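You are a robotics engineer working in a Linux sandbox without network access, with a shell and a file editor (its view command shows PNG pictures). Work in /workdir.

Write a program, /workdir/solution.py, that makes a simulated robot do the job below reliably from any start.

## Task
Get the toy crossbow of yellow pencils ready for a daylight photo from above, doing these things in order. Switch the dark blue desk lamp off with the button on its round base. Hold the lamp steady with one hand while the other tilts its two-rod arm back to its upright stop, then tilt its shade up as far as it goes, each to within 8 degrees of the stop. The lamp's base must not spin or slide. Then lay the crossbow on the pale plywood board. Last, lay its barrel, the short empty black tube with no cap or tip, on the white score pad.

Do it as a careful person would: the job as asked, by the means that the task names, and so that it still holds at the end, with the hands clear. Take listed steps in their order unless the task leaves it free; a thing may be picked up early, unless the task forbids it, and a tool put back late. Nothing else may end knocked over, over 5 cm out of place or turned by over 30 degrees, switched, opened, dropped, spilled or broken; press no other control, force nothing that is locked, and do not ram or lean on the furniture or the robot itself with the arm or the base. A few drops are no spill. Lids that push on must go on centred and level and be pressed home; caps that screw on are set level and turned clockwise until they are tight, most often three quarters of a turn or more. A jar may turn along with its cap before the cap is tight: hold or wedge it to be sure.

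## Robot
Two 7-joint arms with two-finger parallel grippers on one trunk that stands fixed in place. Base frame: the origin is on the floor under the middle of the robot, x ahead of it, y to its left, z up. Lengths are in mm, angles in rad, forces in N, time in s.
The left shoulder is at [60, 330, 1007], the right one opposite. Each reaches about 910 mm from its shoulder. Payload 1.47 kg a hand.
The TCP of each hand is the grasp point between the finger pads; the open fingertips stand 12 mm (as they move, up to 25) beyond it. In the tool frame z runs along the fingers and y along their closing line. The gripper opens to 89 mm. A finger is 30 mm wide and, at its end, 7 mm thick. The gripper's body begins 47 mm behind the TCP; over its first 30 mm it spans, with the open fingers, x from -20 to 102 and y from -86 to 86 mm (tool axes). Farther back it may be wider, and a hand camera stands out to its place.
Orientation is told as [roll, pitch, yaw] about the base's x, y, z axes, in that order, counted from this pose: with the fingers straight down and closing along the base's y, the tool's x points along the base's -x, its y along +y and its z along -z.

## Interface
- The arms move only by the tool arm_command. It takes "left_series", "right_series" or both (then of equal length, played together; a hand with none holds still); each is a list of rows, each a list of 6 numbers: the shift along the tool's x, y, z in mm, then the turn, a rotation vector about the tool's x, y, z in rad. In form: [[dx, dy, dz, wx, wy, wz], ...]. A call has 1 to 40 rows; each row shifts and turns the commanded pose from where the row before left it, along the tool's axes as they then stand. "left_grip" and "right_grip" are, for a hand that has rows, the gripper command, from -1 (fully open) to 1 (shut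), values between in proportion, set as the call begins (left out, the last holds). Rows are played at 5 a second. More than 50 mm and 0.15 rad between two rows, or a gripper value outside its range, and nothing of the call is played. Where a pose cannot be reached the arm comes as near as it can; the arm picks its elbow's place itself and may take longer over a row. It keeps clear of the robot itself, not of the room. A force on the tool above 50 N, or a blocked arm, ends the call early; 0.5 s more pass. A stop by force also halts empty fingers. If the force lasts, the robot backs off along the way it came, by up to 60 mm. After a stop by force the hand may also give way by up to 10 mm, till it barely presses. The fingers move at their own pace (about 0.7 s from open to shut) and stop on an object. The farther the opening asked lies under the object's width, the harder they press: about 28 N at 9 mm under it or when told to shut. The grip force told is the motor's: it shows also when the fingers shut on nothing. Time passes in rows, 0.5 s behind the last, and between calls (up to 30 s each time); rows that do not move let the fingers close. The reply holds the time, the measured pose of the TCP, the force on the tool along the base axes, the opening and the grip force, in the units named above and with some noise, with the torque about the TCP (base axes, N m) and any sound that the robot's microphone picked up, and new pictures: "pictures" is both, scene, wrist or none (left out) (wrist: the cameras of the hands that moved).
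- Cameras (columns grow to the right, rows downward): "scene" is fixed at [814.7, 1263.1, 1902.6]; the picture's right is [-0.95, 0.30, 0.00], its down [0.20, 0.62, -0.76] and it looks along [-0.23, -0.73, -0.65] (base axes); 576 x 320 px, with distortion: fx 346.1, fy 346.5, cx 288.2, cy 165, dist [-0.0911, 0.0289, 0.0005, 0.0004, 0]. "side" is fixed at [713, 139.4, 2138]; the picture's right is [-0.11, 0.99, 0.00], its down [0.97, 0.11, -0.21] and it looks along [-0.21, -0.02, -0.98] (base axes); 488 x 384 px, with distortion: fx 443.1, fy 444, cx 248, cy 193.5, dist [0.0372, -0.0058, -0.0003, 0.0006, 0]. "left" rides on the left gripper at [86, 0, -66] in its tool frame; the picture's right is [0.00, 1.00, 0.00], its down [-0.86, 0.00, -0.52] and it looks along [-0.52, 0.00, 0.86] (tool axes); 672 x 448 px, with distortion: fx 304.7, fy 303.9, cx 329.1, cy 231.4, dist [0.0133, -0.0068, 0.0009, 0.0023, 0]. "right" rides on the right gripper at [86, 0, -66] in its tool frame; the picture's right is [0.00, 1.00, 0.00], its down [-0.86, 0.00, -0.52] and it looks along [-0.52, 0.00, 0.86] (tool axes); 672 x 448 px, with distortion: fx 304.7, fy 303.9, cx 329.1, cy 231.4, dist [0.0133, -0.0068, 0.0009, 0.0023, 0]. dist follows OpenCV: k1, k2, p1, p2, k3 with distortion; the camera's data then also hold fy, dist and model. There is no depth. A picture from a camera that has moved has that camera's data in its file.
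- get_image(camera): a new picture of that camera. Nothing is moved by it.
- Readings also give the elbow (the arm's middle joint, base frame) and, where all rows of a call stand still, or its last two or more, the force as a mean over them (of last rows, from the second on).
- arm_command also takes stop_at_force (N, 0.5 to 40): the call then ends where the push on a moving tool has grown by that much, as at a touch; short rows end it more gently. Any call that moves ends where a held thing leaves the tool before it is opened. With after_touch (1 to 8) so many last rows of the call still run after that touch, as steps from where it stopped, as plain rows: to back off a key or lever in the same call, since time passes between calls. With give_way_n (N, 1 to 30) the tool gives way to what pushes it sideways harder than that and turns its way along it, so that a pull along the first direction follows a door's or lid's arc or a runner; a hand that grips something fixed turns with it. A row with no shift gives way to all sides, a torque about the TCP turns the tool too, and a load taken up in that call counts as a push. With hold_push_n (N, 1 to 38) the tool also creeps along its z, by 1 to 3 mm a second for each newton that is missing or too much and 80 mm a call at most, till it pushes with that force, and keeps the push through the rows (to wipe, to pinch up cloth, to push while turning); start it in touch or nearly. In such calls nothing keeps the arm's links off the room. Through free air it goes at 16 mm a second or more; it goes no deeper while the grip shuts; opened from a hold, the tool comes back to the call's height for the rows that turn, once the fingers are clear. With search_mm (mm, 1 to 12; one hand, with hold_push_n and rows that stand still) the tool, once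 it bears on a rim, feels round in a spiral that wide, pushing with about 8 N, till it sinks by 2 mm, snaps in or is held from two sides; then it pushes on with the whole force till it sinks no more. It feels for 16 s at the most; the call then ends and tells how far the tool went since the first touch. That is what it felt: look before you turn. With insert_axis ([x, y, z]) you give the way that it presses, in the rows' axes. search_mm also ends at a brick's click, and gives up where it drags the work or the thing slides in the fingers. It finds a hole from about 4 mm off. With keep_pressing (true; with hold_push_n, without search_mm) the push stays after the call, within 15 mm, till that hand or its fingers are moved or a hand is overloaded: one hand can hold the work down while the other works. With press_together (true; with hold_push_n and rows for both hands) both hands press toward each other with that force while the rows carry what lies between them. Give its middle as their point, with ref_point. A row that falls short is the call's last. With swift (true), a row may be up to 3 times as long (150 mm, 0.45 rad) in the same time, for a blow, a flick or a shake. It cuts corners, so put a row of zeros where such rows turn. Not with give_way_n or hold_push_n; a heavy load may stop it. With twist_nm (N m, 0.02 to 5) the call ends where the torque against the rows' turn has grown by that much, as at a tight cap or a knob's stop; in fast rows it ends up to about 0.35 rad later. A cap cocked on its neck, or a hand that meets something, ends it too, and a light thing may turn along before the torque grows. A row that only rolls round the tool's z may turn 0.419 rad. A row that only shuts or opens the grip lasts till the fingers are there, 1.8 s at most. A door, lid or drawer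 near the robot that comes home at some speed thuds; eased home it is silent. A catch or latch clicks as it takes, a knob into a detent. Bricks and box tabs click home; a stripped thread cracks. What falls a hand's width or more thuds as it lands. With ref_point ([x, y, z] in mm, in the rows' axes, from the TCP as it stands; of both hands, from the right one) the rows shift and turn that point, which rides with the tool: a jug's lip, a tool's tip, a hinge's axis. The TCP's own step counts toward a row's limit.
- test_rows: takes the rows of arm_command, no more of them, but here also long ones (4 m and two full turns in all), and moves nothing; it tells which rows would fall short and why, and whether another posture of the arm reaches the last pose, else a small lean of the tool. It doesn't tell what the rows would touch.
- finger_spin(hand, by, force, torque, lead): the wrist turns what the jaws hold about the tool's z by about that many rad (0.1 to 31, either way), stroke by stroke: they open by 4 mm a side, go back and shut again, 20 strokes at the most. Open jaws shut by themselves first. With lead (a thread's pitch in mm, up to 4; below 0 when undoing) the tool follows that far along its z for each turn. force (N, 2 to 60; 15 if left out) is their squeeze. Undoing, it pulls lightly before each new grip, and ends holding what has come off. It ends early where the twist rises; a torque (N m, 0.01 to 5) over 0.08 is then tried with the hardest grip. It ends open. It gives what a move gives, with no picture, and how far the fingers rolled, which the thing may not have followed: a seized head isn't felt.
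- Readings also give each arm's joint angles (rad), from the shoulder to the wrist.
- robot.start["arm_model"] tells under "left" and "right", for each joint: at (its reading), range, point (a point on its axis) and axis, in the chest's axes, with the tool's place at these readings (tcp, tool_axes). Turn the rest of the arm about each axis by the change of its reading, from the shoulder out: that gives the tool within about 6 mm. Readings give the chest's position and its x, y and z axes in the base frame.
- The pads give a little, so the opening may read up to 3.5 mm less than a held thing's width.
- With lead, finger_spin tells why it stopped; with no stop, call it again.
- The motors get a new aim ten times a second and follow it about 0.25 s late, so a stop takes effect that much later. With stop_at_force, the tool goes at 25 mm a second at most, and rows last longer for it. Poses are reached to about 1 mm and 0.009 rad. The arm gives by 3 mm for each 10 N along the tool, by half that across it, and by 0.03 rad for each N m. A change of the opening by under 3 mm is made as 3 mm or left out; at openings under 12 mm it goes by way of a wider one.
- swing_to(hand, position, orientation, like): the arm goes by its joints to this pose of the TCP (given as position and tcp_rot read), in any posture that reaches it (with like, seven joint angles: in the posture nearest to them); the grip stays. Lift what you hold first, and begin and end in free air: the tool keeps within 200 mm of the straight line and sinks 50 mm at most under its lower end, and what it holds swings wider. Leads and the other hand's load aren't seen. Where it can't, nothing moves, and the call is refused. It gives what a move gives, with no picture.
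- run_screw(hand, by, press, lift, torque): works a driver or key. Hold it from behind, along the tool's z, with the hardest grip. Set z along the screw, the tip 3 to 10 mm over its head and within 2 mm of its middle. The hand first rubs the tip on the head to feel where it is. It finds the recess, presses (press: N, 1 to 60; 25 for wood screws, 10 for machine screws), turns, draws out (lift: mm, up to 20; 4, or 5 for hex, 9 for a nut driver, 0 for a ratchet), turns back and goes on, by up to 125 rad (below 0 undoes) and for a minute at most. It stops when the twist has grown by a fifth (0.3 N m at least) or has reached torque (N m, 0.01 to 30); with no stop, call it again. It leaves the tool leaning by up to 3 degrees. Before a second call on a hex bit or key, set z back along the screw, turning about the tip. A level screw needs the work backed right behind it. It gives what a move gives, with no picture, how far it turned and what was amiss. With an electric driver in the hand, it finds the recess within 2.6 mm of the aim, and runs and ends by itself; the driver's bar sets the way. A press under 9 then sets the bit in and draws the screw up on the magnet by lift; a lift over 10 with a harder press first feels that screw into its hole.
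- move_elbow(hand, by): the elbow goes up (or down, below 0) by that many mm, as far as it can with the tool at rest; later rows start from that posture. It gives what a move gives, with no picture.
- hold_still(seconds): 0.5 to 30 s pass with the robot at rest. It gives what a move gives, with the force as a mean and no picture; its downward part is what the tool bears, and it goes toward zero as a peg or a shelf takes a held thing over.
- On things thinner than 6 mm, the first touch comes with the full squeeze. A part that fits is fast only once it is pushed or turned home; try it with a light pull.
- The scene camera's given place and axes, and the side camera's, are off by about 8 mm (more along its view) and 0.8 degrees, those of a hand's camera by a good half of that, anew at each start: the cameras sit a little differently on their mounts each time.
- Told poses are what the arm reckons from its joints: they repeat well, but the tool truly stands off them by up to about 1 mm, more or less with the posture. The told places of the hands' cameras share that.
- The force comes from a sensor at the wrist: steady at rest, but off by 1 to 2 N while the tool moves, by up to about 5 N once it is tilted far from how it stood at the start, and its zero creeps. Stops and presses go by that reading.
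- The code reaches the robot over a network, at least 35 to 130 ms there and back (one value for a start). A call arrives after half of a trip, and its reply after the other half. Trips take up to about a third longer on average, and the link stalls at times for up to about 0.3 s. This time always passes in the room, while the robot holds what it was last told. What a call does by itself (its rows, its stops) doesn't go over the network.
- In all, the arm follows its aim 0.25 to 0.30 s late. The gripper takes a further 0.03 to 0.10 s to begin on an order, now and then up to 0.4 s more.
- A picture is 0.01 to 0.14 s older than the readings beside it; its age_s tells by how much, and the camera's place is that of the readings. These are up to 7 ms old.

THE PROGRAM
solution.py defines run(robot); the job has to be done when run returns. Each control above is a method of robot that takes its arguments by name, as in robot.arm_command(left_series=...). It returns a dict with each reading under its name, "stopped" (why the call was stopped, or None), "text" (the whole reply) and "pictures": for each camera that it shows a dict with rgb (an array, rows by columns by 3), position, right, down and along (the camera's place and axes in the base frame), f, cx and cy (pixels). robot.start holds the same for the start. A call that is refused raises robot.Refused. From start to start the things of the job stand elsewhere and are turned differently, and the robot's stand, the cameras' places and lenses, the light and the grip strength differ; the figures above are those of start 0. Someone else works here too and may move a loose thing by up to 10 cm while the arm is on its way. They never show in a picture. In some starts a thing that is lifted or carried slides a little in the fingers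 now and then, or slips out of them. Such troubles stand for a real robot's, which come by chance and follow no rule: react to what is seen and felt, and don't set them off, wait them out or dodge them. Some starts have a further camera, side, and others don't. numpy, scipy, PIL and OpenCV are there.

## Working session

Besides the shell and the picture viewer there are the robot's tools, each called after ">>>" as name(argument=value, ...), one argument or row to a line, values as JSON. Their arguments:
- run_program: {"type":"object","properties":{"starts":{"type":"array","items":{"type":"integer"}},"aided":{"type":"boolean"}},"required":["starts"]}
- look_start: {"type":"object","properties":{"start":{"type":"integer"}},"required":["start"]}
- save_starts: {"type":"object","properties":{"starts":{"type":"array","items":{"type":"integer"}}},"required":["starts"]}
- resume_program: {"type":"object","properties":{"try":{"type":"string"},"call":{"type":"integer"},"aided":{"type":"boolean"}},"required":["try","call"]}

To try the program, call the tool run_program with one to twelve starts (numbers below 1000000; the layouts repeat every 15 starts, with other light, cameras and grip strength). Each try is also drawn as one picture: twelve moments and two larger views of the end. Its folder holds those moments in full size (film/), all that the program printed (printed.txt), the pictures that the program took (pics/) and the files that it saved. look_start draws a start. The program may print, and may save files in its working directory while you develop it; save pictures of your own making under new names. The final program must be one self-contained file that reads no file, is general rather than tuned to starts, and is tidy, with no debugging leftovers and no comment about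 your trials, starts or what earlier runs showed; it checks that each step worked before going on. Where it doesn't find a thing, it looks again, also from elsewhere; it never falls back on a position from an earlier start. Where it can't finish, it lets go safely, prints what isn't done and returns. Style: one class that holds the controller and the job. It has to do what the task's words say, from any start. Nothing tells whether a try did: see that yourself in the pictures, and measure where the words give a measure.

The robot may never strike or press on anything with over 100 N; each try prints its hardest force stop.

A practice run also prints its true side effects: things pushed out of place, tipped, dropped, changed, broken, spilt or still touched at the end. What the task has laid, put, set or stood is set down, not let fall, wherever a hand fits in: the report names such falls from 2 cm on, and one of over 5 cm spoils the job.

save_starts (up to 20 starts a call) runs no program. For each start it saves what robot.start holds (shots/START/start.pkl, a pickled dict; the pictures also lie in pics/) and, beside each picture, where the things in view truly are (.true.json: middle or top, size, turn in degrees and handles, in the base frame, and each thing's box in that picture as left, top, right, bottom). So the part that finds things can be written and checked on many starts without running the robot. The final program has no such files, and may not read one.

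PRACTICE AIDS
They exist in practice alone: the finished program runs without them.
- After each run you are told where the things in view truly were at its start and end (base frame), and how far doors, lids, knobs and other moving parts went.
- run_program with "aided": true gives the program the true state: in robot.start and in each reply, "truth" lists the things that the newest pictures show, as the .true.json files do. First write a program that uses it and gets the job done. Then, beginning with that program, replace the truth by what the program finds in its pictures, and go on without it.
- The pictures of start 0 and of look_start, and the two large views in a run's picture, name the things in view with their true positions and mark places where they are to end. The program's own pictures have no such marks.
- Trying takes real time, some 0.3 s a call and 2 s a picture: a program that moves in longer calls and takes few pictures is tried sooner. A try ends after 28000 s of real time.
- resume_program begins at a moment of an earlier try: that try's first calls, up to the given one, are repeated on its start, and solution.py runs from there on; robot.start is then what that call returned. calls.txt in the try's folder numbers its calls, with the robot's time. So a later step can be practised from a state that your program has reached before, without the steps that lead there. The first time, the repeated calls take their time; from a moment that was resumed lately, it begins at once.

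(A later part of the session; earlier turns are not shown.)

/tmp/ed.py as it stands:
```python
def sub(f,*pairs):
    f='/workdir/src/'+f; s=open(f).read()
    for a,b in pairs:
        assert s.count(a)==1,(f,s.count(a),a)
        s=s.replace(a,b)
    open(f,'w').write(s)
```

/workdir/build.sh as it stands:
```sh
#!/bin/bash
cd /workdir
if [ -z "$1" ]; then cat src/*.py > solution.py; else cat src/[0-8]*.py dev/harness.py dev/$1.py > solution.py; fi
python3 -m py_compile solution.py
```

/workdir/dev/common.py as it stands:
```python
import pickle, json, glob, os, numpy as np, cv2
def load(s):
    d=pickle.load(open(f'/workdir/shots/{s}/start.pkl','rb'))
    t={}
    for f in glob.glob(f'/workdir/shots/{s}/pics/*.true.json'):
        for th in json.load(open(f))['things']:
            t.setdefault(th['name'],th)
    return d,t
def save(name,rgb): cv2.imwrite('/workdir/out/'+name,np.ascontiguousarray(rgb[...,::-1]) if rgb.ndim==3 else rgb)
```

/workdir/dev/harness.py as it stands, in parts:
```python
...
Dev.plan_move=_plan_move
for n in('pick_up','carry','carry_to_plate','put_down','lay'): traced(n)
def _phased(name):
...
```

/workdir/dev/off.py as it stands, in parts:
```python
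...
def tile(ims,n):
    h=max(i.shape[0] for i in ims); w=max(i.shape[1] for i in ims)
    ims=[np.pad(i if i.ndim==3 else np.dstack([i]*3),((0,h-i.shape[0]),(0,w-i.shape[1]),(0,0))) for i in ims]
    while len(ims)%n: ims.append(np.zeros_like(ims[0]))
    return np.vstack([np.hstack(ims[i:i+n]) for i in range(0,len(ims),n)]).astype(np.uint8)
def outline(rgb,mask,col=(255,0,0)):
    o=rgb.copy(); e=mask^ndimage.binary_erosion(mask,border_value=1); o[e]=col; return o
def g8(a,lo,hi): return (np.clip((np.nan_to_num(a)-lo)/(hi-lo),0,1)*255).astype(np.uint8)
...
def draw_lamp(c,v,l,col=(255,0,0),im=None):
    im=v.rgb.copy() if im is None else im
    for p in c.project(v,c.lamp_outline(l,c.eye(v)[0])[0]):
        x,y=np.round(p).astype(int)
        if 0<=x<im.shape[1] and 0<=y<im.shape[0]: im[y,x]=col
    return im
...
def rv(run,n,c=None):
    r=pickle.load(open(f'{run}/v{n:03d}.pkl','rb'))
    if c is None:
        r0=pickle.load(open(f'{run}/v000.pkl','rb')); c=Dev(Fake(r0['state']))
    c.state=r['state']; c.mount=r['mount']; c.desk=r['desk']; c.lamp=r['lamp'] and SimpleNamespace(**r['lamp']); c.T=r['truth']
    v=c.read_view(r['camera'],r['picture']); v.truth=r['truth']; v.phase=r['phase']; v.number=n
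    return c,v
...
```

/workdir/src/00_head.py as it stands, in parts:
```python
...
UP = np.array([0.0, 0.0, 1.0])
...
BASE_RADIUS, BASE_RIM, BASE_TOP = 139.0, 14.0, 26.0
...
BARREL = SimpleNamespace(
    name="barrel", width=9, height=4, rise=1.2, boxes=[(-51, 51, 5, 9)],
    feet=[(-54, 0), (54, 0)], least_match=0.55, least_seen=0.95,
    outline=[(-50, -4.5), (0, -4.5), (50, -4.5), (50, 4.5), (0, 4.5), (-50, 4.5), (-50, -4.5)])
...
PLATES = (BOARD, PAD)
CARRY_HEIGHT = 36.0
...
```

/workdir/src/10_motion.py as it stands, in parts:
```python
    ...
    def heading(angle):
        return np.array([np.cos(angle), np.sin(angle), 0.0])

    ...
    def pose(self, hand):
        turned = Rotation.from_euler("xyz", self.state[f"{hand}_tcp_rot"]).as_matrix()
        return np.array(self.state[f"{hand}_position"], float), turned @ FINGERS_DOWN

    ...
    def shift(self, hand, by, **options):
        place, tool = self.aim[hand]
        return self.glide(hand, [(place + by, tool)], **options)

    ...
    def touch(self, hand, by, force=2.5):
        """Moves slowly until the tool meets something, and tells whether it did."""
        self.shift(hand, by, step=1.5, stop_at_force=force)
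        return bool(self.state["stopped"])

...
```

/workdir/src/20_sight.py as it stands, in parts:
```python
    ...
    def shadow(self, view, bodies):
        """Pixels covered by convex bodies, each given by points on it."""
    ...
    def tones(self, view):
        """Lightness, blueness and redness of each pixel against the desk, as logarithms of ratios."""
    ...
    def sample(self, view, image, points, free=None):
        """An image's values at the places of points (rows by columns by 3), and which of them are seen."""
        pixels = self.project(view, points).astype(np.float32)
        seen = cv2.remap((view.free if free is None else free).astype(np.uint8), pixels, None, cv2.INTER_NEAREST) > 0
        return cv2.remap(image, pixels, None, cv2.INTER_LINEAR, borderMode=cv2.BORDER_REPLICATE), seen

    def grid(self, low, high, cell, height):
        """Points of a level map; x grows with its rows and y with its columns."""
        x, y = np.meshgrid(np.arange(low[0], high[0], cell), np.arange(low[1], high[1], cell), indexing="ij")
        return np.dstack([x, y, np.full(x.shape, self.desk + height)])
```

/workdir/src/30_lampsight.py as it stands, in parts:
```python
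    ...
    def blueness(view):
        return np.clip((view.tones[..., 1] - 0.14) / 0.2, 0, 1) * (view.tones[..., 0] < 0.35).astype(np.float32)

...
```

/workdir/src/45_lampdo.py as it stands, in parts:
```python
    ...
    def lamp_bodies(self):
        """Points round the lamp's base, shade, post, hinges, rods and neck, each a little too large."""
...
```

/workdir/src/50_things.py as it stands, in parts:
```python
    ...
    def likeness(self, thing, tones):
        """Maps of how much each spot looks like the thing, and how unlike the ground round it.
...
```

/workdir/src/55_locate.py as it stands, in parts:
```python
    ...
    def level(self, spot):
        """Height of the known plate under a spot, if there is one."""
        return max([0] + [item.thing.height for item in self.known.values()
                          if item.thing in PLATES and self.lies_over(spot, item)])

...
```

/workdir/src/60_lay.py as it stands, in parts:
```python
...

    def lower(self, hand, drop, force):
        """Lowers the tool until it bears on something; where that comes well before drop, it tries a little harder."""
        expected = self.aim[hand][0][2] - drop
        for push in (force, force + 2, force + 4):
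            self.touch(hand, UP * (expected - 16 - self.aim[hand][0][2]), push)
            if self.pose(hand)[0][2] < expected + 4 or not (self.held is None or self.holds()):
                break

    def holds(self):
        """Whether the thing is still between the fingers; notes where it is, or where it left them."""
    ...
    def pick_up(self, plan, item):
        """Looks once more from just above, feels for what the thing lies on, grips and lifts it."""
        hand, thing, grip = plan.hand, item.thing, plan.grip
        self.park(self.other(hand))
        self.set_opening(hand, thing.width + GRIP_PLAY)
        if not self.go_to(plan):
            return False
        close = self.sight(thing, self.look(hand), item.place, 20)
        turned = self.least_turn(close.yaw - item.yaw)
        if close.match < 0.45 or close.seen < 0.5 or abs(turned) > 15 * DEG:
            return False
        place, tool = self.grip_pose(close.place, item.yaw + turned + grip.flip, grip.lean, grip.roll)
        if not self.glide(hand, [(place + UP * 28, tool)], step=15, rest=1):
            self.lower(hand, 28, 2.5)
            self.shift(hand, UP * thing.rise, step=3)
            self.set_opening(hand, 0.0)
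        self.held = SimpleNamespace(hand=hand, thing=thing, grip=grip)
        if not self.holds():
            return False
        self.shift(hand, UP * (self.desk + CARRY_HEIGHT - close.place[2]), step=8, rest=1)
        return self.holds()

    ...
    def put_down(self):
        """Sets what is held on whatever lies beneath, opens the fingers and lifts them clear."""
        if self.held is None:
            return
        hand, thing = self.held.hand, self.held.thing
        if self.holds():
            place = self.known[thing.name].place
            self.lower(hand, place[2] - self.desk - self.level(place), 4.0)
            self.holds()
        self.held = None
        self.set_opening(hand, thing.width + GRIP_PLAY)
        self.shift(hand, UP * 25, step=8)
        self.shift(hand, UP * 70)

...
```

View /tmp/a.png

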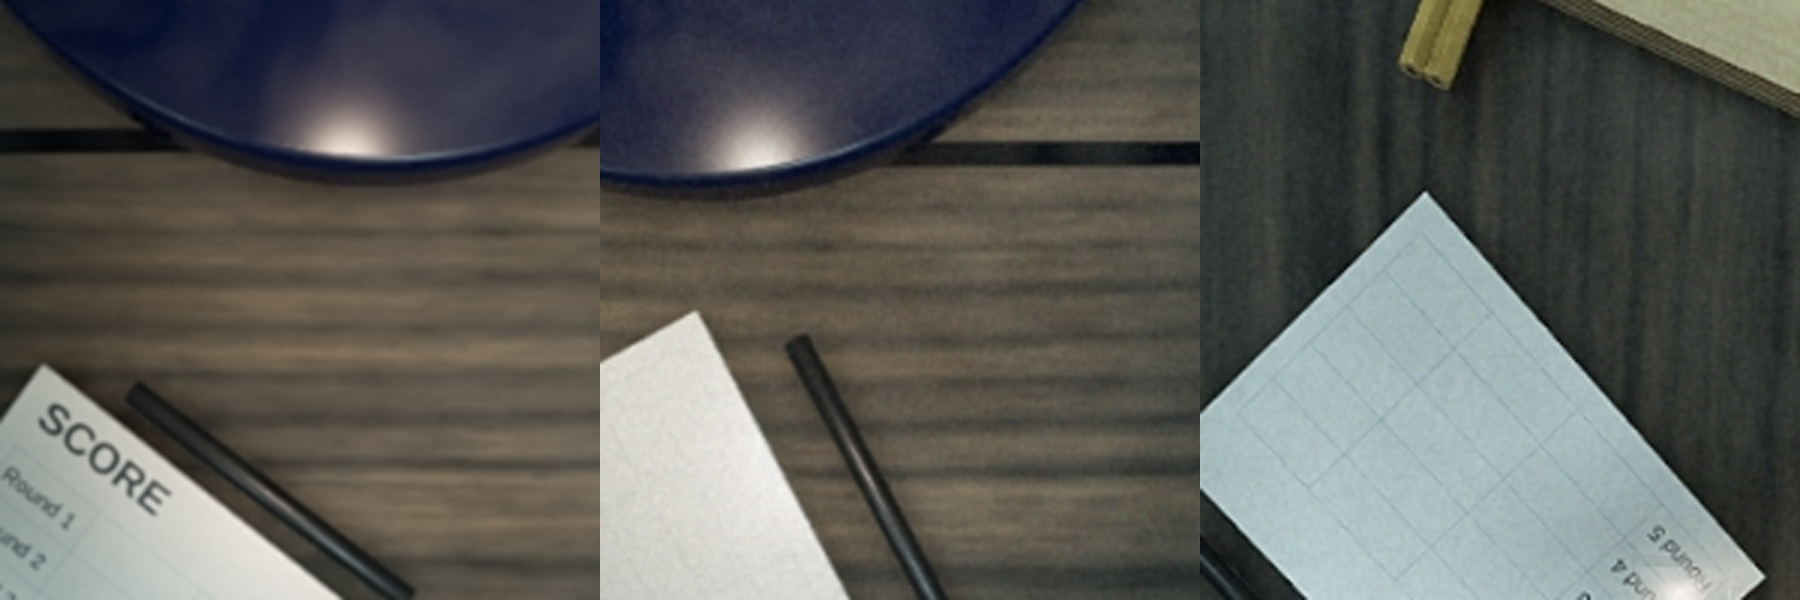

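```bash
cd /workdir && python3 - <<'E'
import sys; sys.path.insert(0,'/tmp')
from ed import sub
sub('60_lay.py',
('''    def lower(self, hand, drop, force):
        """Lowers the tool until it bears on something; where that comes well before drop, it tries a little harder."""
        expected = self.aim[hand][0][2] - drop
        for push in (force, force + 2, force + 4):
            self.touch(hand, UP * (expected - 16 - self.aim[hand][0][2]), push)
            if self.pose(hand)[0][2] < expected + 4 or not (self.held is None or self.holds()):
                break
''','''    def lower(self, hand, expected, force):
        """Lowers the tool until it bears on something, and tells whether it got down to the expected height."""
        for push in (force, force + 2, force + 4):
            self.touch(hand, UP * (expected - 16 - self.aim[hand][0][2]), push)
            if self.pose(hand)[0][2] < expected + 4 or not (self.held is None or self.holds()):
                break
        return self.pose(hand)[0][2] < expected + 4

    def draw_clear(self, hand, item):
        """With the thing between the open fingers, draws it away from the plate that one of them has landed on."""
        offsets = [item.place - plate.place for plate in self.known.values() if plate.thing in PLATES]
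        across = self.heading(item.yaw + np.pi / 2)
        self.shift(hand, UP * 0.5)
        self.shift(hand, across * np.copysign(24, across @ min(offsets, key=np.linalg.norm)), step=2, stop_at_force=6)
'''),
('''            self.lower(hand, 28, 2.5)
''','''            if not self.lower(hand, place[2], 2.5):
                self.draw_clear(hand, close)
                if not self.lower(hand, place[2], 2.5):
                    self.held = None
'''),
('''self.shift(hand, UP * (self.desk + CARRY_HEIGHT - close.place[2]), step=8, rest=1)''','''self.shift(hand, UP * (self.desk + CARRY_HEIGHT - close.place[2]), step=8, opening=0.0, rest=1)'''),
('''            self.lower(hand, place[2] - self.desk - self.level(place), 4.0)''','''            self.lower(hand, self.aim[hand][0][2] - place[2] + self.desk + self.level(place), 4.0)'''))
sub('60_lay.py',('''                if not self.lower(hand, place[2], 2.5):
                    self.held = None
''','''                self.lower(hand, place[2], 2.5)
'''))
E
for s in 31 32 35 37 41 43; do echo == $s; grep -v "^    swi\|choose\|route" runs/013_start$s/log.txt | awk '/FAULT beside/{p=1} p' | grep "FAULT\|pick_up\|stop_at_force': [26].5\|sight locate.*\(crossbow\|barrel\)" | cut -c1-130 | head -${N:-24}; done | grep -v "sight pick_up" | head -120
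```

```text
== 31
[62] FAULT beside crossbow 5.0
    arm l t=77 p=[629.9, 662.6, 774.3] F=[-0.3, 0.0, 0.3] w=35.0  {'stop_at_force': 2.5} ['stopped in row 21 (left hand): FORCE'] 
[81] pick_up -> True
[101] sight locate v13 crossbow (412.0,646.9,750) yaw 160.5 match 0.66 seen 1.00 | err 1.1 1.4 yaw -1.5
    arm l t=115 p=[407.7, 650.1, 786.1] F=[-0.5, 0.0, 0.2] w=35.3  {'stop_at_force': 2.5} ['stopped in row 13 (left hand): FORCE']
    arm l t=118 p=[407.7, 650.5, 786.0] F=[-0.6, 0.1, 1.2] w=35.3  {'stop_at_force': 6.5} ['stopped in row 4 (left hand): FORCE'] 
[122] pick_up -> True
[138] sight locate v17 crossbow (391.1,572.5,762) yaw 158.0 match 0.81 seen 1.00 | err 2.9 0.0 yaw -1.0
[150] sight locate v19 barrel (343.0,35.7,750) yaw 120.4 match 0.88 seen 1.00 | err 1.0 -2.3 yaw -0.6
[164] FAULT beside barrel 11.0
    arm r t=182 p=[347.9, 27.7, 778.6] F=[0.1, -0.4, 0.8] w=28.9  {'stop_at_force': 2.5} ['stopped in row 21 (right hand): FORCE']
[186] pick_up -> True
[216] sight locate v22 barrel (251.6,351.5,750) yaw 131.9 match 0.78 seen 1.00 | err 0.6 0.5 yaw -0.1
    arm l t=234 p=[246.9, 357.2, 783.2] F=[-0.4, 0.3, 0.4] w=28.9  {'stop_at_force': 2.5} ['stopped in row 17 (left hand): FORCE']
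    arm l t=237 p=[247.0, 357.5, 783.1] F=[-0.8, 0.2, 2.1] w=28.9  {'stop_at_force': 6.5} ['stopped in row 4 (left hand): FORCE'] 
[240] pick_up -> True
[260] sight locate v26 barrel (252.5,354.3,750) yaw 132.8 match 0.59 seen 1.00 | err -1.5 0.3 yaw 0.8
    arm l t=274 p=[259.0, 351.8, 785.6] F=[-0.2, 0.0, 0.3] w=28.9  {'stop_at_force': 2.5} ['stopped in row 18 (left hand): FORCE']
    arm l t=276 p=[259.6, 352.3, 785.6] F=[-0.7, 0.5, 1.6] w=28.9  {'stop_at_force': 6.5} ['stopped in row 4 (left hand): FORCE'] 
== 32
[69] FAULT beside crossbow 1.5
    arm l t=83 p=[678.4, 562.5, 774.4] F=[0.2, 0.0, 1.1] w=34.6  {'stop_at_force': 2.5} ['stopped in row 20 (left hand): FORCE'] 
[87] pick_up -> True
[109] sight locate v13 crossbow (401.3,460.9,749) yaw 148.9 match 0.65 seen 1.00 | err 0.0 1.2 yaw -2.1
    arm l t=124 p=[402.3, 460.4, 786.3] F=[-0.2, -0.1, 0.3] w=35.7  {'stop_at_force': 2.5} ['stopped in row 12 (left hand): FORCE'
    arm l t=127 p=[402.7, 461.1, 786.5] F=[-0.4, -0.1, 0.3] w=35.7  {'stop_at_force': 6.5} ['stopped in row 4 (left hand): FORCE']
[131] pick_up -> True
[149] sight locate v17 crossbow (371.1,403.8,761) yaw 150.2 match 0.83 seen 1.00 | err 2.9 0.1 yaw -0.8
[165] sight locate v19 barrel (543.8,51.8,749) yaw 92.2 match 0.92 seen 1.00 | err -0.2 0.8 yaw 0.2
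[182] FAULT beside barrel 1.5
    arm r t=196 p=[544.8, 49.5, 775.2] F=[-0.1, -0.4, 0.4] w=28.7  {'stop_at_force': 2.5} ['stopped in row 20 (right hand): FORCE'
[200] pick_up -> True
[220] sight locate v22 barrel (377.0,-39.7,749) yaw 64.1 match 0.72 seen 1.00 | err -1.0 0.3 yaw 0.1
    arm r t=236 p=[378.3, -39.1, 781.0] F=[0.0, 0.0, 0.2] w=28.7  {'stop_at_force': 2.5} ['stopped in row 15 (right hand): FORCE']
    arm r t=238 p=[378.6, -39.1, 781.0] F=[0.0, 0.0, 0.1] w=28.7  {'stop_at_force': 6.5} ['stopped in row 4 (right hand): FORCE'] 
[241] pick_up -> False
[251] sight locate v25 barrel (377.6,-38.4,749) yaw 63.9 match 0.69 seen 1.00 | err -0.4 1.6 yaw -0.1
    arm r t=265 p=[377.8, -40.1, 780.8] F=[-0.3, 0.0, 0.5] w=29.7  {'stop_at_force': 2.5} ['stopped in row 16 (right hand): FORCE'
    arm r t=268 p=[378.1, -40.1, 780.9] F=[-0.3, -0.3, 1.3] w=29.7  {'stop_at_force': 6.5} ['stopped in row 4 (right hand): FORCE'
== 35
[66] FAULT beside crossbow 5.0
    arm l t=81 p=[678.7, 513.2, 774.2] F=[0.0, 0.2, 0.4] w=35.1  {'stop_at_force': 2.5} ['stopped in row 21 (left hand): FORCE'] 
[85] pick_up -> True
[104] sight locate v13 crossbow (399.1,543.3,750) yaw 21.8 match 0.64 seen 1.00 | err -0.3 -1.0 yaw -2.2
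    arm l t=119 p=[397.5, 541.2, 786.3] F=[0.1, -0.1, 0.3] w=35.7  {'stop_at_force': 2.5} ['stopped in row 13 (left hand): FORCE']
    arm l t=121 p=[397.4, 541.4, 786.2] F=[-0.2, 0.1, -0.1] w=35.7  {'stop_at_force': 6.5} ['stopped in row 4 (left hand): FORCE']
[125] pick_up -> True
[142] sight locate v17 crossbow (372.8,603.9,762) yaw 23.4 match 0.80 seen 1.00 | err -1.6 -1.4 yaw -0.6
[154] sight locate v19 barrel (517.5,-145.4,750) yaw 87.6 match 0.87 seen 1.00 | err 0.5 0.6 yaw 0.6
[164] FAULT beside barrel 5.0
    arm l t=180 p=[516.3, -135.2, 778.5] F=[0.0, -0.8, 0.7] w=28.8  {'stop_at_force': 2.5} ['stopped in row 22 (left hand): FORCE'
[184] pick_up -> True
[215] sight locate v22 barrel (572.8,304.1,750) yaw 90.0 match 0.30 seen 0.86 | err 96.8 94.1 yaw 37.0
[224] sight locate v24 barrel (853.5,260.5,750) yaw 90.7 match 0.27 seen 1.00 | err 377.5 50.5 yaw 37.7
[277] sight locate v31 barrel (320.8,-306.2,750) yaw 0.0 match 0.39 seen 0.90 | err -155.2 -516.2 yaw -53.0
[289] sight locate v33 barrel (312.9,691.2,750) yaw 91.9 match 0.39 seen 1.00 | err -163.1 481.2 yaw 38.9
[300] sight locate v35 barrel (293.9,-249.3,750) yaw 89.6 match 0.32 seen 1.00 | err -182.1 -459.3 yaw 36.6
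[308] sight locate v37 barrel (474.2,-384.1,750) yaw 1.1 match 0.40 seen 1.00 | err -1.8 -594.1 yaw -51.9
[342] sight locate v41 barrel (314.9,440.9,750) yaw 90.7 match 0.33 seen 0.83 | err -161.1 230.9 yaw 37.7
[357] sight locate v44 barrel (465.3,-383.5,750) yaw 0.7 match 0.40 seen 1.00 | err -10.7 -593.5 yaw -52.3
[359] sight locate v45 barrel (469.1,-335.0,750) yaw 1.5 match 0.42 seen 1.00 | err -6.9 -545.0 yaw -51.5
== 37
[64] FAULT beside crossbow 11.0
    arm l t=78 p=[678.4, 613.0, 774.6] F=[-0.1, -0.1, 0.4] w=34.6  {'stop_at_force': 2.5} ['stopped in row 21 (left hand): FORCE']
[82] pick_up -> True
[101] sight locate v13 crossbow (525.9,647.8,749) yaw 118.0 match 0.68 seen 1.00 | err 0.9 0.2 yaw -2.0
    arm l t=116 p=[528.8, 646.2, 785.8] F=[0.2, 0.1, 0.4] w=34.6  {'stop_at_force': 2.5} ['stopped in row 13 (left hand): FORCE'] 
    arm l t=119 p=[529.2, 646.4, 778.7] F=[0.2, 0.3, 0.5] w=34.6  {'stop_at_force': 6.5} ['stopped in row 9 (left hand): FORCE'] 
[124] pick_up -> True
[139] sight locate v17 crossbow (455.4,613.4,761) yaw 116.6 match 0.82 seen 1.00 | err 2.8 -0.5 yaw -1.4
[152] sight locate v19 barrel (389.3,39.6,749) yaw 124.1 match 0.86 seen 1.00 | err -0.7 0.6 yaw 0.1
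[156] FAULT beside barrel 1.5
    arm l t=169 p=[389.9, 38.5, 775.1] F=[0.2, -0.1, 0.5] w=28.7  {'stop_at_force': 2.5} ['stopped in row 20 (left hand): FORCE'] 
[174] pick_up -> True
[193] sight locate v22 barrel (386.5,205.2,749) yaw 85.0 match 0.83 seen 1.00 | err -1.5 0.2 yaw -1.0
    arm l t=207 p=[387.3, 204.7, 781.2] F=[0.0, 0.3, 0.5] w=28.7  {'stop_at_force': 2.5} ['stopped in row 17 (left hand): FORCE'] 
    arm l t=209 p=[387.8, 204.6, 781.1] F=[-0.2, 0.0, 0.9] w=28.7  {'stop_at_force': 6.5} ['stopped in row 4 (left hand): FORCE'] 
[211] pick_up -> False
[220] sight locate v25 barrel (401.9,204.0,749) yaw 85.0 match 0.91 seen 1.00 | err -0.1 0.0 yaw 0.0
    arm l t=234 p=[401.8, 201.9, 775.2] F=[0.3, 0.3, 0.7] w=29.7  {'stop_at_force': 2.5} ['stopped in row 20 (left hand): FORCE'] 
[239] pick_up -> True
== 41
[63] FAULT beside crossbow 11.0
    arm l t=76 p=[629.3, 564.0, 775.1] F=[0.0, 0.5, 0.4] w=34.8  {'stop_at_force': 2.5} ['stopped in row 21 (left hand): FORCE'] 
[81] pick_up -> True
[98] sight locate v13 crossbow (443.2,526.9,751) yaw 70.9 match 0.65 seen 1.00 | err -1.1 -0.3 yaw -2.1
    arm l t=115 p=[445.8, 531.1, 786.7] F=[0.3, 0.6, 0.1] w=34.8  {'stop_at_force': 2.5} ['stopped in row 14 (left hand): FORCE'] 
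    arm l t=117 p=[445.9, 530.7, 786.7] F=[0.2, 0.6, 0.1] w=34.8  {'stop_at_force': 6.5} ['stopped in row 4 (left hand): FORCE'] 
[122] pick_up -> True
[139] sight locate v17 crossbow (368.7,547.6,763) yaw 68.7 match 0.82 seen 1.00 | err -0.4 -3.3 yaw -1.3
[151] sight locate v19 barrel (346.9,-58.7,751) yaw 52.6 match 0.93 seen 1.00 | err -1.1 0.3 yaw -0.4
[164] FAULT beside barrel 1.5
    arm l t=176 p=[347.2, -60.6, 775.4] F=[0.4, 0.3, 0.1] w=28.7  {'stop_at_force': 2.5} ['stopped in row 21 (left hand): FORCE'] 
[181] pick_up -> True
[198] sight locate v22 barrel (244.6,133.9,751) yaw 121.9 match 0.72 seen 1.00 | err 0.6 -0.1 yaw -1.1
    arm l t=213 p=[243.1, 133.6, 781.3] F=[0.4, 0.5, 0.3] w=28.7  {'stop_at_force': 2.5} ['stopped in row 17 (left hand): FORCE'] 
    arm l t=216 p=[243.3, 133.5, 781.3] F=[0.1, 0.4, -0.2] w=28.7  {'stop_at_force': 6.5} ['stopped in row 4 (left hand): FORCE'] 
[218] pick_up -> False
[228] sight locate v25 barrel (237.9,127.5,751) yaw 121.1 match 0.71 seen 1.00 | err -0.1 -1.5 yaw 0.1
    arm l t=246 p=[238.2, 126.8, 781.5] F=[0.0, 0.9, 0.0] w=28.7  {'stop_at_force': 2.5} ['stopped in row 17 (left hand): FORCE'] 
    arm l t=248 p=[238.7, 126.7, 781.2] F=[-0.3, 1.3, 1.5] w=28.7  {'stop_at_force': 6.5} ['stopped in row 4 (left hand): FORCE'] 
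== 43
[61] FAULT beside crossbow 1.5
    arm l t=74 p=[629.7, 462.5, 775.0] F=[0.5, 0.1, 0.4] w=34.7  {'stop_at_force': 2.5} ['stopped in row 21 (left hand): FORCE'] 
[78] pick_up -> True
[98] sight locate v13 crossbow (387.2,427.8,750) yaw 120.7 match 0.67 seen 1.00 | err 0.0 -1.3 yaw -2.3
    arm l t=112 p=[391.8, 427.3, 786.7] F=[0.2, 0.2, 0.4] w=34.7  {'stop_at_force': 2.5} ['stopped in row 13 (left hand): FORCE'] 
    arm l t=114 p=[392.1, 427.5, 786.7] F=[0.4, 0.2, 0.3] w=34.7  {'stop_at_force': 6.5} ['stopped in row 3 (left hand): FORCE'] 
[118] pick_up -> False
[127] sight locate v16 crossbow (389.2,429.8,750) yaw 120.4 match 0.67 seen 1.00 | err 1.7 0.5 yaw -1.6
    arm l t=141 p=[391.6, 428.8, 786.7] F=[0.2, 0.1, 1.9] w=34.7  {'stop_at_force': 2.5} ['stopped in row 13 (left hand): FORCE'] 
    arm l t=144 p=[392.0, 428.7, 786.7] F=[0.0, 0.7, 2.8] w=34.7  {'stop_at_force': 6.5} ['stopped in row 3 (left hand): FORCE'] 
[148] pick_up -> True
[165] sight locate v20 crossbow (335.2,393.9,762) yaw 122.7 match 0.84 seen 1.00 | err 3.3 -1.0 yaw -1.3
[178] sight locate v22 barrel (285.6,-71.7,750) yaw 121.5 match 0.86 seen 1.00 | err -0.4 0.3 yaw 0.5
[188] FAULT beside barrel 5.0
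    arm l t=201 p=[280.2, -61.6, 779.3] F=[0.4, 0.0, 0.4] w=28.8  {'stop_at_force': 2.5} ['stopped in row 22 (left hand): FORCE'] 
[206] pick_up -> True
[227] sight locate v25 barrel (405.5,-58.6,750) yaw 90.0 match 0.32 seen 1.00 | err -23.5 -138.6 yaw 61.0
```

```bash
cd /workdir && sed -i '/def switch_off(self): pass/d' dev/ex9.py && sed -i "s/for n in('pick_up','carry','carry_to_plate','put_down','lay')/for n in('pick_up','draw_clear','carry','carry_to_plate','put_down','lay')/" dev/harness.py && ./build.sh ex9 && awk 'length>120' src/*.py; sed -n '/def lower/,/def carry(/p' src/60_lay.py
```

```text
    def lower(self, hand, expected, force):
        """Lowers the tool until it bears on something, and tells whether it got down to the expected height."""
        for push in (force, force + 2, force + 4):
            self.touch(hand, UP * (expected - 16 - self.aim[hand][0][2]), push)
            if self.pose(hand)[0][2] < expected + 4 or not (self.held is None or self.holds()):
                break
        return self.pose(hand)[0][2] < expected + 4

    def draw_clear(self, hand, item):
        """With the thing between the open fingers, draws it away from the plate that one of them has landed on."""
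        offsets = [item.place - plate.place for plate in self.known.values() if plate.thing in PLATES]
        across = self.heading(item.yaw + np.pi / 2)
        self.shift(hand, UP * 0.5)
        self.shift(hand, across * np.copysign(24, across @ min(offsets, key=np.linalg.norm)), step=2, stop_at_force=6)

    def holds(self):
        """Whether the thing is still between the fingers; notes where it is, or where it left them."""
        hand, thing = self.held.hand, self.held.thing
        place, tool = self.pose(hand)
        self.known[thing.name] = SimpleNamespace(
            thing=thing, place=place + self.tip_length(30) * tool[:, 2] - UP * thing.rise,
            yaw=np.arctan2(-tool[0, 1], tool[1, 1]) - self.held.grip.flip)
        return thing.width - 5 < self.opening(hand) < thing.width + 5

    def pick_up(self, plan, item):
        """Looks once more from just above, feels for what the thing lies on, grips and lifts it."""
        hand, thing, grip = plan.hand, item.thing, plan.grip
        self.park(self.other(hand))
        self.set_opening(hand, thing.width + GRIP_PLAY)
        if not self.go_to(plan):
            return False
        close = self.sight(thing, self.look(hand), item.place, 20)
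        turned = self.least_turn(close.yaw - item.yaw)
        if close.match < 0.45 or close.seen < 0.5 or abs(turned) > 15 * DEG:
            return False
        place, tool = self.grip_pose(close.place, item.yaw + turned + grip.flip, grip.lean, grip.roll)
        if not self.glide(hand, [(place + UP * 28, tool)], step=15, rest=1):
            if not self.lower(hand, place[2], 2.5):
                self.draw_clear(hand, close)
                self.lower(hand, place[2], 2.5)
            self.shift(hand, UP * thing.rise, step=3)
            self.set_opening(hand, 0.0)
        self.held = SimpleNamespace(hand=hand, thing=thing, grip=grip)
        if not self.holds():
            return False
        self.shift(hand, UP * (self.desk + CARRY_HEIGHT - close.place[2]), step=8, opening=0.0, rest=1)
        return self.holds()

    def carry(self, goal):
```

>>> run_program(
  starts=[31,32,35,41,43,38],
  aided=true,
)

```text
start 31: the program ran to its end; ended at 314 s after 151 calls; force stops 0; side effects: none; picture: runs/014_start31/film.png
truly, at the start (base frame, mm): lamp button middle [660.0, 260.0, 779.0], slid to -0.0 (shut 0.0, open 3.0); desk lamp middle [650.0, 330.0, 863.0], turned -90.0 degrees; lamp arm middle [644.0, 330.0, 1061.0], turned to 15.3 degrees (shut -25.0, open 35.0); lamp head middle [461.0, 331.0, 1161.0], turned to 0.0 degrees (shut -50.0, open 25.0); pencil crossbow middle [628.0, 647.0, 760.0], turned -90.0 degrees; plywood board middle [391.0, 586.0, 756.0], turned -22.0 degrees; pen barrel middle [342.0, 38.0, 754.0], turned -59.0 degrees; score pad middle [300.0, 395.0, 753.0], turned 132.0 degrees
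truly, at the end (base frame, mm): lamp button middle [660.0, 260.0, 779.0], slid to -0.0 (shut 0.0, open 3.0); desk lamp middle [650.0, 330.0, 863.0], turned -90.0 degrees; lamp arm middle [644.0, 330.0, 1061.0], turned to 15.3 degrees (shut -25.0, open 35.0); lamp head middle [461.0, 331.0, 1160.0], turned to 0.0 degrees (shut -50.0, open 25.0); pencil crossbow middle [404.0, 567.0, 772.0], turned -21.0 degrees; plywood board middle [387.0, 575.0, 756.0], turned -23.0 degrees; pen barrel middle [307.0, 402.0, 760.0], turned -48.0 degrees; score pad middle [306.0, 401.0, 753.0], turned 133.0 degrees
truly, parts that move: lamp button slides from 0 (shut) to 3 (open) mm: -0 at the start, -0 to 2.2 on the way, -0 at the end; lamp arm turns from -25 (shut) to 35 (open) degrees: 15.3 at the start, 15.3 to 15.3 on the way, 15.3 at the end; lamp head turns from -50 (shut) to 25 (open) degrees: 0 at the start, 0 to 0 on the way, 0 at the end; clothes peg trigger turns from 0 (shut) to 19 (open) degrees: -0 at the start, -0 to -0 on the way, -0 at the end; spring balance hook slides from 0 (shut) to 62 (open) mm: 0 at the start, 0 to 0 on the way, 0 at the end; kitchen scale tare button slides from 0 (shut) to 2 (open) mm: -0 at the start, -0 to -0 on the way, -0 at the end
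    swi l t=314 p=[129.2, 638.7, 1180.4] F=[0.1, -0.1, 0.2] w=88.9    dq=0.03
[93] FAULT beside crossbow 5.0
[211] FAULT beside barrel 11.0
Done: the lamp is off and tilted back, and the crossbow and its barrel are laid out.

start 32: the program ran to its end; ended at 368 s after 187 calls; force stops 0; side effects: none; picture: runs/014_start32/film.png
truly, at the start (base frame, mm): lamp button middle [675.0, 208.0, 779.0], slid to -0.0 (shut 0.0, open 3.0); desk lamp middle [664.0, 278.0, 863.0], turned -89.0 degrees; lamp arm middle [657.0, 278.0, 1061.0], turned to 15.2 degrees (shut -25.0, open 35.0); lamp head middle [475.0, 276.0, 1161.0], turned to 0.0 degrees (shut -50.0, open 25.0); pencil crossbow middle [678.0, 547.0, 760.0], turned -90.0 degrees; plywood board middle [370.0, 405.0, 756.0], turned 150.0 degrees; pen barrel middle [544.0, 51.0, 754.0], turned -88.0 degrees; score pad middle [325.0, -16.0, 753.0], turned 64.0 degrees
truly, at the end (base frame, mm): lamp button middle [675.0, 208.0, 779.0], slid to -0.0 (shut 0.0, open 3.0); desk lamp middle [664.0, 278.0, 863.0], turned -89.0 degrees; lamp arm middle [657.0, 278.0, 1061.0], turned to 15.3 degrees (shut -25.0, open 35.0); lamp head middle [474.0, 276.0, 1160.0], turned to 0.0 degrees (shut -50.0, open 25.0); pencil crossbow middle [381.0, 396.0, 772.0], turned -29.0 degrees; plywood board middle [370.0, 405.0, 756.0], turned 150.0 degrees; pen barrel middle [324.0, -13.0, 760.0], turned -118.0 degrees; score pad middle [324.0, -14.0, 753.0], turned 63.0 degrees
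truly, parts that move: lamp button slides from 0 (shut) to 3 (open) mm: -0 at the start, -0 to 2.1 on the way, -0 at the end; lamp arm turns from -25 (shut) to 35 (open) degrees: 15.2 at the start, 15.2 to 15.3 on the way, 15.3 at the end; lamp head turns from -50 (shut) to 25 (open) degrees: 0 at the start, 0 to 0 on the way, 0 at the end; clothes peg trigger turns from 0 (shut) to 19 (open) degrees: -0 at the start, -0 to -0 on the way, -0 at the end; spring balance hook slides from 0 (shut) to 62 (open) mm: 0 at the start, 0 to 0 on the way, 0 at the end
    swi r t=368 p=[128.7, -637.5, 1180.7] F=[0.0, 0.0, -0.2] w=88.9    dq=0.05
[99] FAULT beside crossbow 1.5
[210] FAULT beside barrel 1.5
Done: the lamp is off and tilted back, and the crossbow and its barrel are laid out.

start 35: the program ran to its end; ended at 292 s after 147 calls; force stops 0; side effects: none; picture: runs/014_start35/film.png
truly, at the start (base frame, mm): lamp button middle [710.0, 110.0, 779.0], slid to -0.0 (shut 0.0, open 3.0); desk lamp middle [700.0, 180.0, 863.0], turned -90.0 degrees; lamp arm middle [694.0, 180.0, 1061.0], turned to 15.3 degrees (shut -25.0, open 35.0); lamp head middle [511.0, 181.0, 1161.0], turned to 0.0 degrees (shut -50.0, open 25.0); pencil crossbow middle [678.0, 497.0, 760.0], turned -90.0 degrees; plywood board middle [372.0, 602.0, 756.0], turned 22.0 degrees; pen barrel middle [517.0, -146.0, 754.0], turned 87.0 degrees; score pad middle [428.0, 247.0, 753.0], turned -127.0 degrees
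truly, at the end (base frame, mm): lamp button middle [710.0, 110.0, 779.0], slid to -0.0 (shut 0.0, open 3.0); desk lamp middle [700.0, 180.0, 863.0], turned -90.0 degrees; lamp arm middle [694.0, 180.0, 1061.0], turned to 15.3 degrees (shut -25.0, open 35.0); lamp head middle [511.0, 181.0, 1160.0], turned to 0.0 degrees (shut -50.0, open 25.0); pencil crossbow middle [382.0, 620.0, 772.0], turned 23.0 degrees; plywood board middle [367.0, 613.0, 756.0], turned 23.0 degrees; pen barrel middle [419.0, 255.0, 760.0], turned -128.0 degrees; score pad middle [419.0, 255.0, 753.0], turned -128.0 degrees
truly, parts that move: lamp button slides from 0 (shut) to 3 (open) mm: -0 at the start, -0 to 1.4 on the way, -0 at the end; lamp arm turns from -25 (shut) to 35 (open) degrees: 15.3 at the start, 15.3 to 15.3 on the way, 15.3 at the end; lamp head turns from -50 (shut) to 25 (open) degrees: 0 at the start, 0 to 0 on the way, 0 at the end; clothes peg trigger turns from 0 (shut) to 19 (open) degrees: -0 at the start, -0 to -0 on the way, -0 at the end; spring balance hook slides from 0 (shut) to 62 (open) mm: 0 at the start, 0 to 0 on the way, 0 at the end; kitchen scale tare button slides from 0 (shut) to 2 (open) mm: -0 at the start, -0 to -0 on the way, -0 at the end
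    swi l t=292 p=[128.6, 638.6, 1180.6] F=[-0.1, 0.2, -0.2] w=88.8    dq=0.03
[85] FAULT beside crossbow 5.0
[191] FAULT beside barrel 5.0
Done: the lamp is off and tilted back, and the crossbow and its barrel are laid out.

start 41: the program ran to its end; ended at 285 s after 142 calls; force stops 0; side effects: none; picture: runs/014_start41/film.png
truly, at the start (base frame, mm): lamp button middle [660.0, 160.0, 779.0], slid to -0.0 (shut 0.0, open 3.0); desk lamp middle [650.0, 230.0, 863.0], turned -90.0 degrees; lamp arm middle [644.0, 230.0, 1061.0], turned to 15.3 degrees (shut -25.0, open 35.0); lamp head middle [461.0, 231.0, 1161.0], turned to 0.0 degrees (shut -50.0, open 25.0); pencil crossbow middle [628.0, 547.0, 760.0], turned -90.0 degrees; plywood board middle [380.0, 551.0, 756.0], turned -111.0 degrees; pen barrel middle [348.0, -59.0, 754.0], turned 53.0 degrees; score pad middle [295.0, 165.0, 753.0], turned 123.0 degrees
truly, at the end (base frame, mm): lamp button middle [660.0, 160.0, 779.0], slid to -0.0 (shut 0.0, open 3.0); desk lamp middle [650.0, 230.0, 863.0], turned -90.0 degrees; lamp arm middle [644.0, 230.0, 1061.0], turned to 15.3 degrees (shut -25.0, open 35.0); lamp head middle [461.0, 231.0, 1160.0], turned to 0.0 degrees (shut -50.0, open 25.0); pencil crossbow middle [364.0, 536.0, 772.0], turned -110.0 degrees; plywood board middle [373.0, 554.0, 756.0], turned -112.0 degrees; pen barrel middle [301.0, 166.0, 760.0], turned 123.0 degrees; score pad middle [300.0, 168.0, 753.0], turned 123.0 degrees
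truly, parts that move: lamp button slides from 0 (shut) to 3 (open) mm: -0 at the start, -0 to 2.5 on the way, -0 at the end; lamp arm turns from -25 (shut) to 35 (open) degrees: 15.3 at the start, 15.3 to 15.3 on the way, 15.3 at the end; lamp head turns from -50 (shut) to 25 (open) degrees: 0 at the start, 0 to 0 on the way, 0 at the end; clothes peg trigger turns from 0 (shut) to 19 (open) degrees: -0 at the start, -0 to -0 on the way, -0 at the end; spring balance hook slides from 0 (shut) to 62 (open) mm: 0 at the start, 0 to 0 on the way, 0 at the end
    swi l t=285 p=[129.2, 637.5, 1180.7] F=[0.2, 0.2, 0.5] w=88.7    dq=0.03
[89] FAULT beside crossbow 11.0
[193] FAULT beside barrel 1.5
Done: the lamp is off and tilted back, and the crossbow and its barrel are laid out.

start 43: the program ran to its end; ended at 273 s after 139 calls; force stops 0; side effects: none; picture: runs/014_start43/film.png
truly, at the start (base frame, mm): lamp button middle [660.0, 60.0, 779.0], slid to -0.0 (shut 0.0, open 3.0); desk lamp middle [650.0, 130.0, 863.0], turned -90.0 degrees; lamp arm middle [644.0, 130.0, 1061.0], turned to 15.3 degrees (shut -25.0, open 35.0); lamp head middle [461.0, 131.0, 1161.0], turned to 0.0 degrees (shut -50.0, open 25.0); pencil crossbow middle [628.0, 447.0, 760.0], turned -90.0 degrees; plywood board middle [336.0, 393.0, 756.0], turned -58.0 degrees; pen barrel middle [286.0, -72.0, 754.0], turned -59.0 degrees; score pad middle [397.0, 132.0, 753.0], turned 29.0 degrees
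truly, at the end (base frame, mm): lamp button middle [660.0, 60.0, 779.0], slid to -0.0 (shut 0.0, open 3.0); desk lamp middle [650.0, 130.0, 863.0], turned -90.0 degrees; lamp arm middle [644.0, 130.0, 1061.0], turned to 15.3 degrees (shut -25.0, open 35.0); lamp head middle [461.0, 131.0, 1160.0], turned to 0.0 degrees (shut -50.0, open 25.0); pencil crossbow middle [344.0, 380.0, 772.0], turned -57.0 degrees; plywood board middle [336.0, 393.0, 756.0], turned -58.0 degrees; pen barrel middle [395.0, 143.0, 760.0], turned 28.0 degrees; score pad middle [392.0, 142.0, 753.0], turned 28.0 degrees
truly, parts that move: lamp button slides from 0 (shut) to 3 (open) mm: -0 at the start, -0 to 0.7 on the way, -0 at the end; lamp arm turns from -25 (shut) to 35 (open) degrees: 15.3 at the start, 15.3 to 15.3 on the way, 15.3 at the end; lamp head turns from -50 (shut) to 25 (open) degrees: 0 at the start, 0 to 0 on the way, 0 at the end; clothes peg trigger turns from 0 (shut) to 19 (open) degrees: -0 at the start, -0 to -0 on the way, -0 at the end; spring balance hook slides from 0 (shut) to 62 (open) mm: 0 at the start, 0 to 0 on the way, 0 at the end
    swi l t=273 p=[129.5, 638.2, 1180.4] F=[0.2, 0.2, -0.1] w=88.8    dq=0.05
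[86] FAULT beside crossbow 1.5
[188] FAULT beside barrel 5.0
Done: the lamp is off and tilted back, and the crossbow and its barrel are laid out.

start 38: the program ran to its end; ended at 414 s after 204 calls; force stops 0; side effects: none; picture: runs/014_start38/film.png
truly, at the start (base frame, mm): lamp button middle [660.0, -340.0, 779.0], slid to -0.0 (shut 0.0, open 3.0); desk lamp middle [650.0, -270.0, 863.0], turned -90.0 degrees; lamp arm middle [644.0, -270.0, 1061.0], turned to 15.3 degrees (shut -25.0, open 35.0); lamp head middle [461.0, -269.0, 1161.0], turned to 0.0 degrees (shut -50.0, open 25.0); pencil crossbow middle [628.0, 47.0, 760.0], turned -90.0 degrees; plywood board middle [385.0, 45.0, 756.0], turned 85.0 degrees; pen barrel middle [331.0, -600.0, 754.0], turned -97.0 degrees; score pad middle [305.0, -276.0, 753.0], turned 114.0 degrees
truly, at the end (base frame, mm): lamp button middle [660.0, -340.0, 779.0], slid to -0.0 (shut 0.0, open 3.0); desk lamp middle [650.0, -270.0, 863.0], turned -90.0 degrees; lamp arm middle [644.0, -270.0, 1061.0], turned to 15.3 degrees (shut -25.0, open 35.0); lamp head middle [461.0, -269.0, 1160.0], turned to 0.0 degrees (shut -50.0, open 25.0); pencil crossbow middle [383.0, 26.0, 772.0], turned -94.0 degrees; plywood board middle [385.0, 45.0, 756.0], turned 85.0 degrees; pen barrel middle [240.0, -303.0, 754.0], turned -66.0 degrees; score pad middle [309.0, -274.0, 753.0], turned 115.0 degrees
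truly, parts that move: lamp button slides from 0 (shut) to 3 (open) mm: -0 at the start, -0 to 2.2 on the way, -0 at the end; lamp arm turns from -25 (shut) to 35 (open) degrees: 15.3 at the start, 15.3 to 15.3 on the way, 15.3 at the end; lamp head turns from -50 (shut) to 25 (open) degrees: 0 at the start, 0 to 0 on the way, 0 at the end; spring balance hook slides from 0 (shut) to 62 (open) mm: 0 at the start, 0 to 0 on the way, 0 at the end; clothes peg trigger turns from 0 (shut) to 19 (open) degrees: -0 at the start, -0 to -0 on the way, -0 at the end; clothes peg lever turns from 0 (shut) to 19 (open) degrees: -0 at the start, -0 to -0 on the way, -0 at the end; clothes peg lever turns from 0 (shut) to 19 (open) degrees: -0 at the start, -0 to -0 on the way, -0 at the end; clothes peg lever turns from 0 (shut) to 19 (open) degrees: -0 at the start, -0 to -0 on the way, -0 at the end
    swi l t=414 p=[129.1, 638.3, 1180.7] F=[1.0, 0.3, 0.1] w=88.8    dq=0.05
[134] FAULT beside crossbow 1.5
[229] FAULT beside barrel 11.0
Stopped: the barrel was not found. Not done: lay the barrel on the score pad; check that both still lie in place.
```

```bash
cd /workdir && grep -v "^    swi\|choose\|route" runs/014_start38/log.txt | awk '/find_lamp/{p=1} /FAULT beside crossbow/{p=0} p' | cut -c1-170 | sed -n 6,45p; grep "sight" runs/014_start38/log.txt | grep barrel | cut -c1-140 | head -12; for s in 31 32 35 41 43 38; do echo $s $(grep -c "draw_clear" runs/014_start$s/log.txt) $(grep "pick_up ->" runs/014_start$s/log.txt | awk '{print $NF}'); done
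```

```text
    arm l t=30 p=[381.4, -27.6, 1075.7] F=[-0.2, 0.3, 0.7] w=88.8    
    arm l t=34 p=[418.7, -12.2, 905.6] F=[-0.5, 0.3, 0.7] w=88.8    
[37] calib desk 749.4 [-4.09  2.97 -6.97 -0.49  0.1   0.3 ] [-0.94 -6.31 -3.59 -0.36 -0.23 -0.23]
[37] find_lamp [1, 2, 4, 6, 7, 9, 5, 8] 651.0 -270.2 yaw 179.9 lean 33.3 bend 61.8 match 0.83 | err 1.0 -0.2 yaw -0.1 lean -0.1 bend 0.2
    arm r t=52 p=[383.1, -508.0, 1075.3] F=[0.0, -0.2, 0.1] w=88.8    
    arm r t=54 p=[383.1, -508.0, 1075.3] F=[-0.1, -0.2, 0.1] w=0.0    
    arm r t=60 p=[634.4, -349.8, 887.5] F=[-0.2, -0.3, -0.7] w=0.0    
    arm r t=61 p=[634.3, -349.8, 887.6] F=[-0.4, -0.2, -0.8] w=0.0    
[61] lamp_in_place -> False
    arm r t=62 p=[634.3, -349.8, 887.6] F=[-0.4, -0.2, -0.9] w=0.0    
    arm l t=68 p=[631.3, 93.8, 1165.5] F=[-2.9, -0.6, 4.0] w=88.8    
    arm l t=71 p=[420.8, -16.3, 1104.6] F=[-0.6, 0.2, 0.7] w=88.8    
    arm r t=84 p=[449.4, -585.5, 1166.0] F=[-0.5, -2.2, 1.3] w=88.4    
    arm r t=85 p=[449.4, -585.5, 1166.0] F=[-0.5, -2.2, 1.3] w=88.4    
    arm r t=87 p=[383.4, -507.9, 1105.3] F=[0.1, -0.3, -0.1] w=88.4    
[90] find_lamp [12, 13, 14, 15] 651.5 -270.0 yaw 180.0 lean 33.2 bend 62.1 match 0.79 | err 1.5 -0.0 yaw -0.0 lean -0.2 bend 0.5
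    arm r t=96 p=[129.4, -638.4, 1180.4] F=[0.1, -0.1, -0.3] w=0.0    
    arm r t=103 p=[629.5, -350.9, 882.5] F=[-0.5, -0.4, -0.6] w=0.0    
    arm r t=104 p=[629.6, -350.9, 882.5] F=[-0.3, -0.4, -0.6] w=0.0    
[104] lamp_in_place -> True
    arm r t=106 p=[655.2, -342.6, 816.2] F=[-0.5, -0.4, -0.2] w=0.0    
    arm r t=109 p=[655.9, -342.1, 802.4] F=[-0.2, -0.2, 1.5] w=0.0  {'stop_at_force': 3} ['heard: click', 'stopped in row 13 (right hand): FORCE'] 
    arm r t=112 p=[627.7, -351.8, 882.1] F=[-0.2, -0.3, -0.6] w=0.0    
[112] press_button right -> True
    arm r t=120 p=[383.3, -507.4, 1075.1] F=[-0.1, -0.3, 0.0] w=88.8    
    arm r t=120 p=[383.3, -507.4, 1075.1] F=[-0.1, -0.3, 0.1] w=88.8    
[120] dimming -> 0.660091218072921
[123] switch_off -> 
[123] sight glimpses v5 crossbow (833.0,-213.1,749) yaw 7.5 match 0.00 seen 0.17 | err 205.0 -278.1 yaw -82.5
[123] sight glimpses v8 crossbow (631.3,63.6,749) yaw 88.9 match 0.76 seen 1.00 | err 3.3 -1.4 yaw -1.1
    arm l t=130 p=[631.4, 116.8, 925.0] F=[-0.6, 0.2, 0.6] w=88.8    
[130] sight locate v18 crossbow (629.5,63.3,749) yaw 88.7 match 0.84 seen 0.99 | err 1.5 -1.7 yaw -1.3
[130] sight glimpses v5 board (485.7,-769.6,749) yaw 6.8 match 0.16 seen 0.43 | err 100.7 -814.6 yaw -78.2
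[130] sight glimpses v8 board (386.1,46.0,749) yaw 84.6 match 1.00 seen 1.00 | err 1.1 1.0 yaw -0.4
    arm l t=134 p=[423.7, 84.0, 925.3] F=[-0.7, 0.3, 0.5] w=88.8    
[134] sight locate v19 board (385.8,45.7,749) yaw 84.6 match 1.00 seen 1.00 | err 0.8 0.7 yaw -0.4
[215] sight glimpses v5 barrel (332.3,-599.3,749) yaw 83.1 match 0.91 seen 1.00 | err 1.3 0.7 yaw 0.1
[215] sight glimpses v8 barrel (562.3,-59.0,749) yaw 89.6 match 0.33 seen 1.00 | err 231.3 541.0 yaw 6.6
[224] sight locate v27 barrel (331.3,-600.3,749) yaw 83.0 match 0.94 seen 1.00 | err 0.3 -0.3 yaw -0.0
[245] sight pick_up v29 barrel (332.4,-600.0,749) yaw 83.3 match 0.91 seen 1.00 | err 1.4 0.0 yaw 0.3
[275] sight locate v30 barrel (241.3,-304.7,749) yaw 113.0 match 0.42 seen 1.00 | err 1.3 -1.7 yaw -1.0
[277] sight locate v31 barrel (241.4,-305.3,749) yaw 113.7 match 0.51 seen 1.00 | err 1.4 -2.3 yaw -0.3
[280] sight glimpses v32 barrel (807.6,-206.0,749) yaw 91.7 match 0.94 seen 0.49 | err 567.6 97.0 yaw -22.3
[290] sight locate v33 barrel (805.5,-203.7,749) yaw 89.3 match 0.28 seen 0.98 | err 565.5 99.3 yaw -24.7
[297] sight glimpses v34 barrel (825.4,-513.8,749) yaw 89.3 match 0.33 seen 1.00 | err 585.4 -210.8 yaw -24.7
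[306] sight glimpses v35 barrel (808.1,-207.0,749) yaw 92.0 match 0.91 seen 0.66 | err 568.1 96.0 yaw -22.0
[321] sight locate v36 barrel (804.9,-200.5,749) yaw 89.6 match 0.26 seen 0.99 | err 564.9 102.5 yaw -24.4
[333] sight glimpses v37 barrel (264.6,236.2,749) yaw 91.1 match 0.38 seen 0.83 | err 24.6 539.2 yaw -22.9
31 1 True True True True
32 3 True True True False False True
35 1 True True True True
41 2 True True True True
43 1 True True True True
38 1 True True True
```

```bash
cd /workdir && cat > dev/t19.py <<'E'
exec(open('/workdir/dev/off.py').read())
run='runs/014_start38'; ims=[]
c,v=rv(run,11); ims.append(draw_lamp(c,v,c.lamp))
middle=np.array([c.lamp.x,c.lamp.y]); grid=c.grid(middle-170,middle+170,2,BASE_RIM)
free=v.free&~c.shadow(v,c.lamp_bodies()[1:]); blue,seen=c.sample(v,c.blueness(v),grid,free)
r=np.linalg.norm(grid[...,:2]-middle,axis=2)-BASE_RADIUS
ins,out=blue[seen&(r>-16)&(r<-4)],blue[seen&(r>9)&(r<25)]; print(len(ins),np.mean(ins>.1),len(out),np.mean(out>.5))
ims.append(outline(np.dstack([g8(c.blueness(v),0,1)]*3),free))
c,v=rv(run,30); ims.append(v.rgb); own,uns=c.likeness(BARREL,v.tones); ims.append(np.dstack([g8(own,0,1),g8(uns,0,1),g8(v.tones[...,1],0,.1)]))
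cv2.imwrite('/tmp/a.png',tile(ims,2)[:,:,::-1])
E
python3 dev/t19.py
```

```text
1379 0.5685279187817259 2018 0.042120911793855305
```

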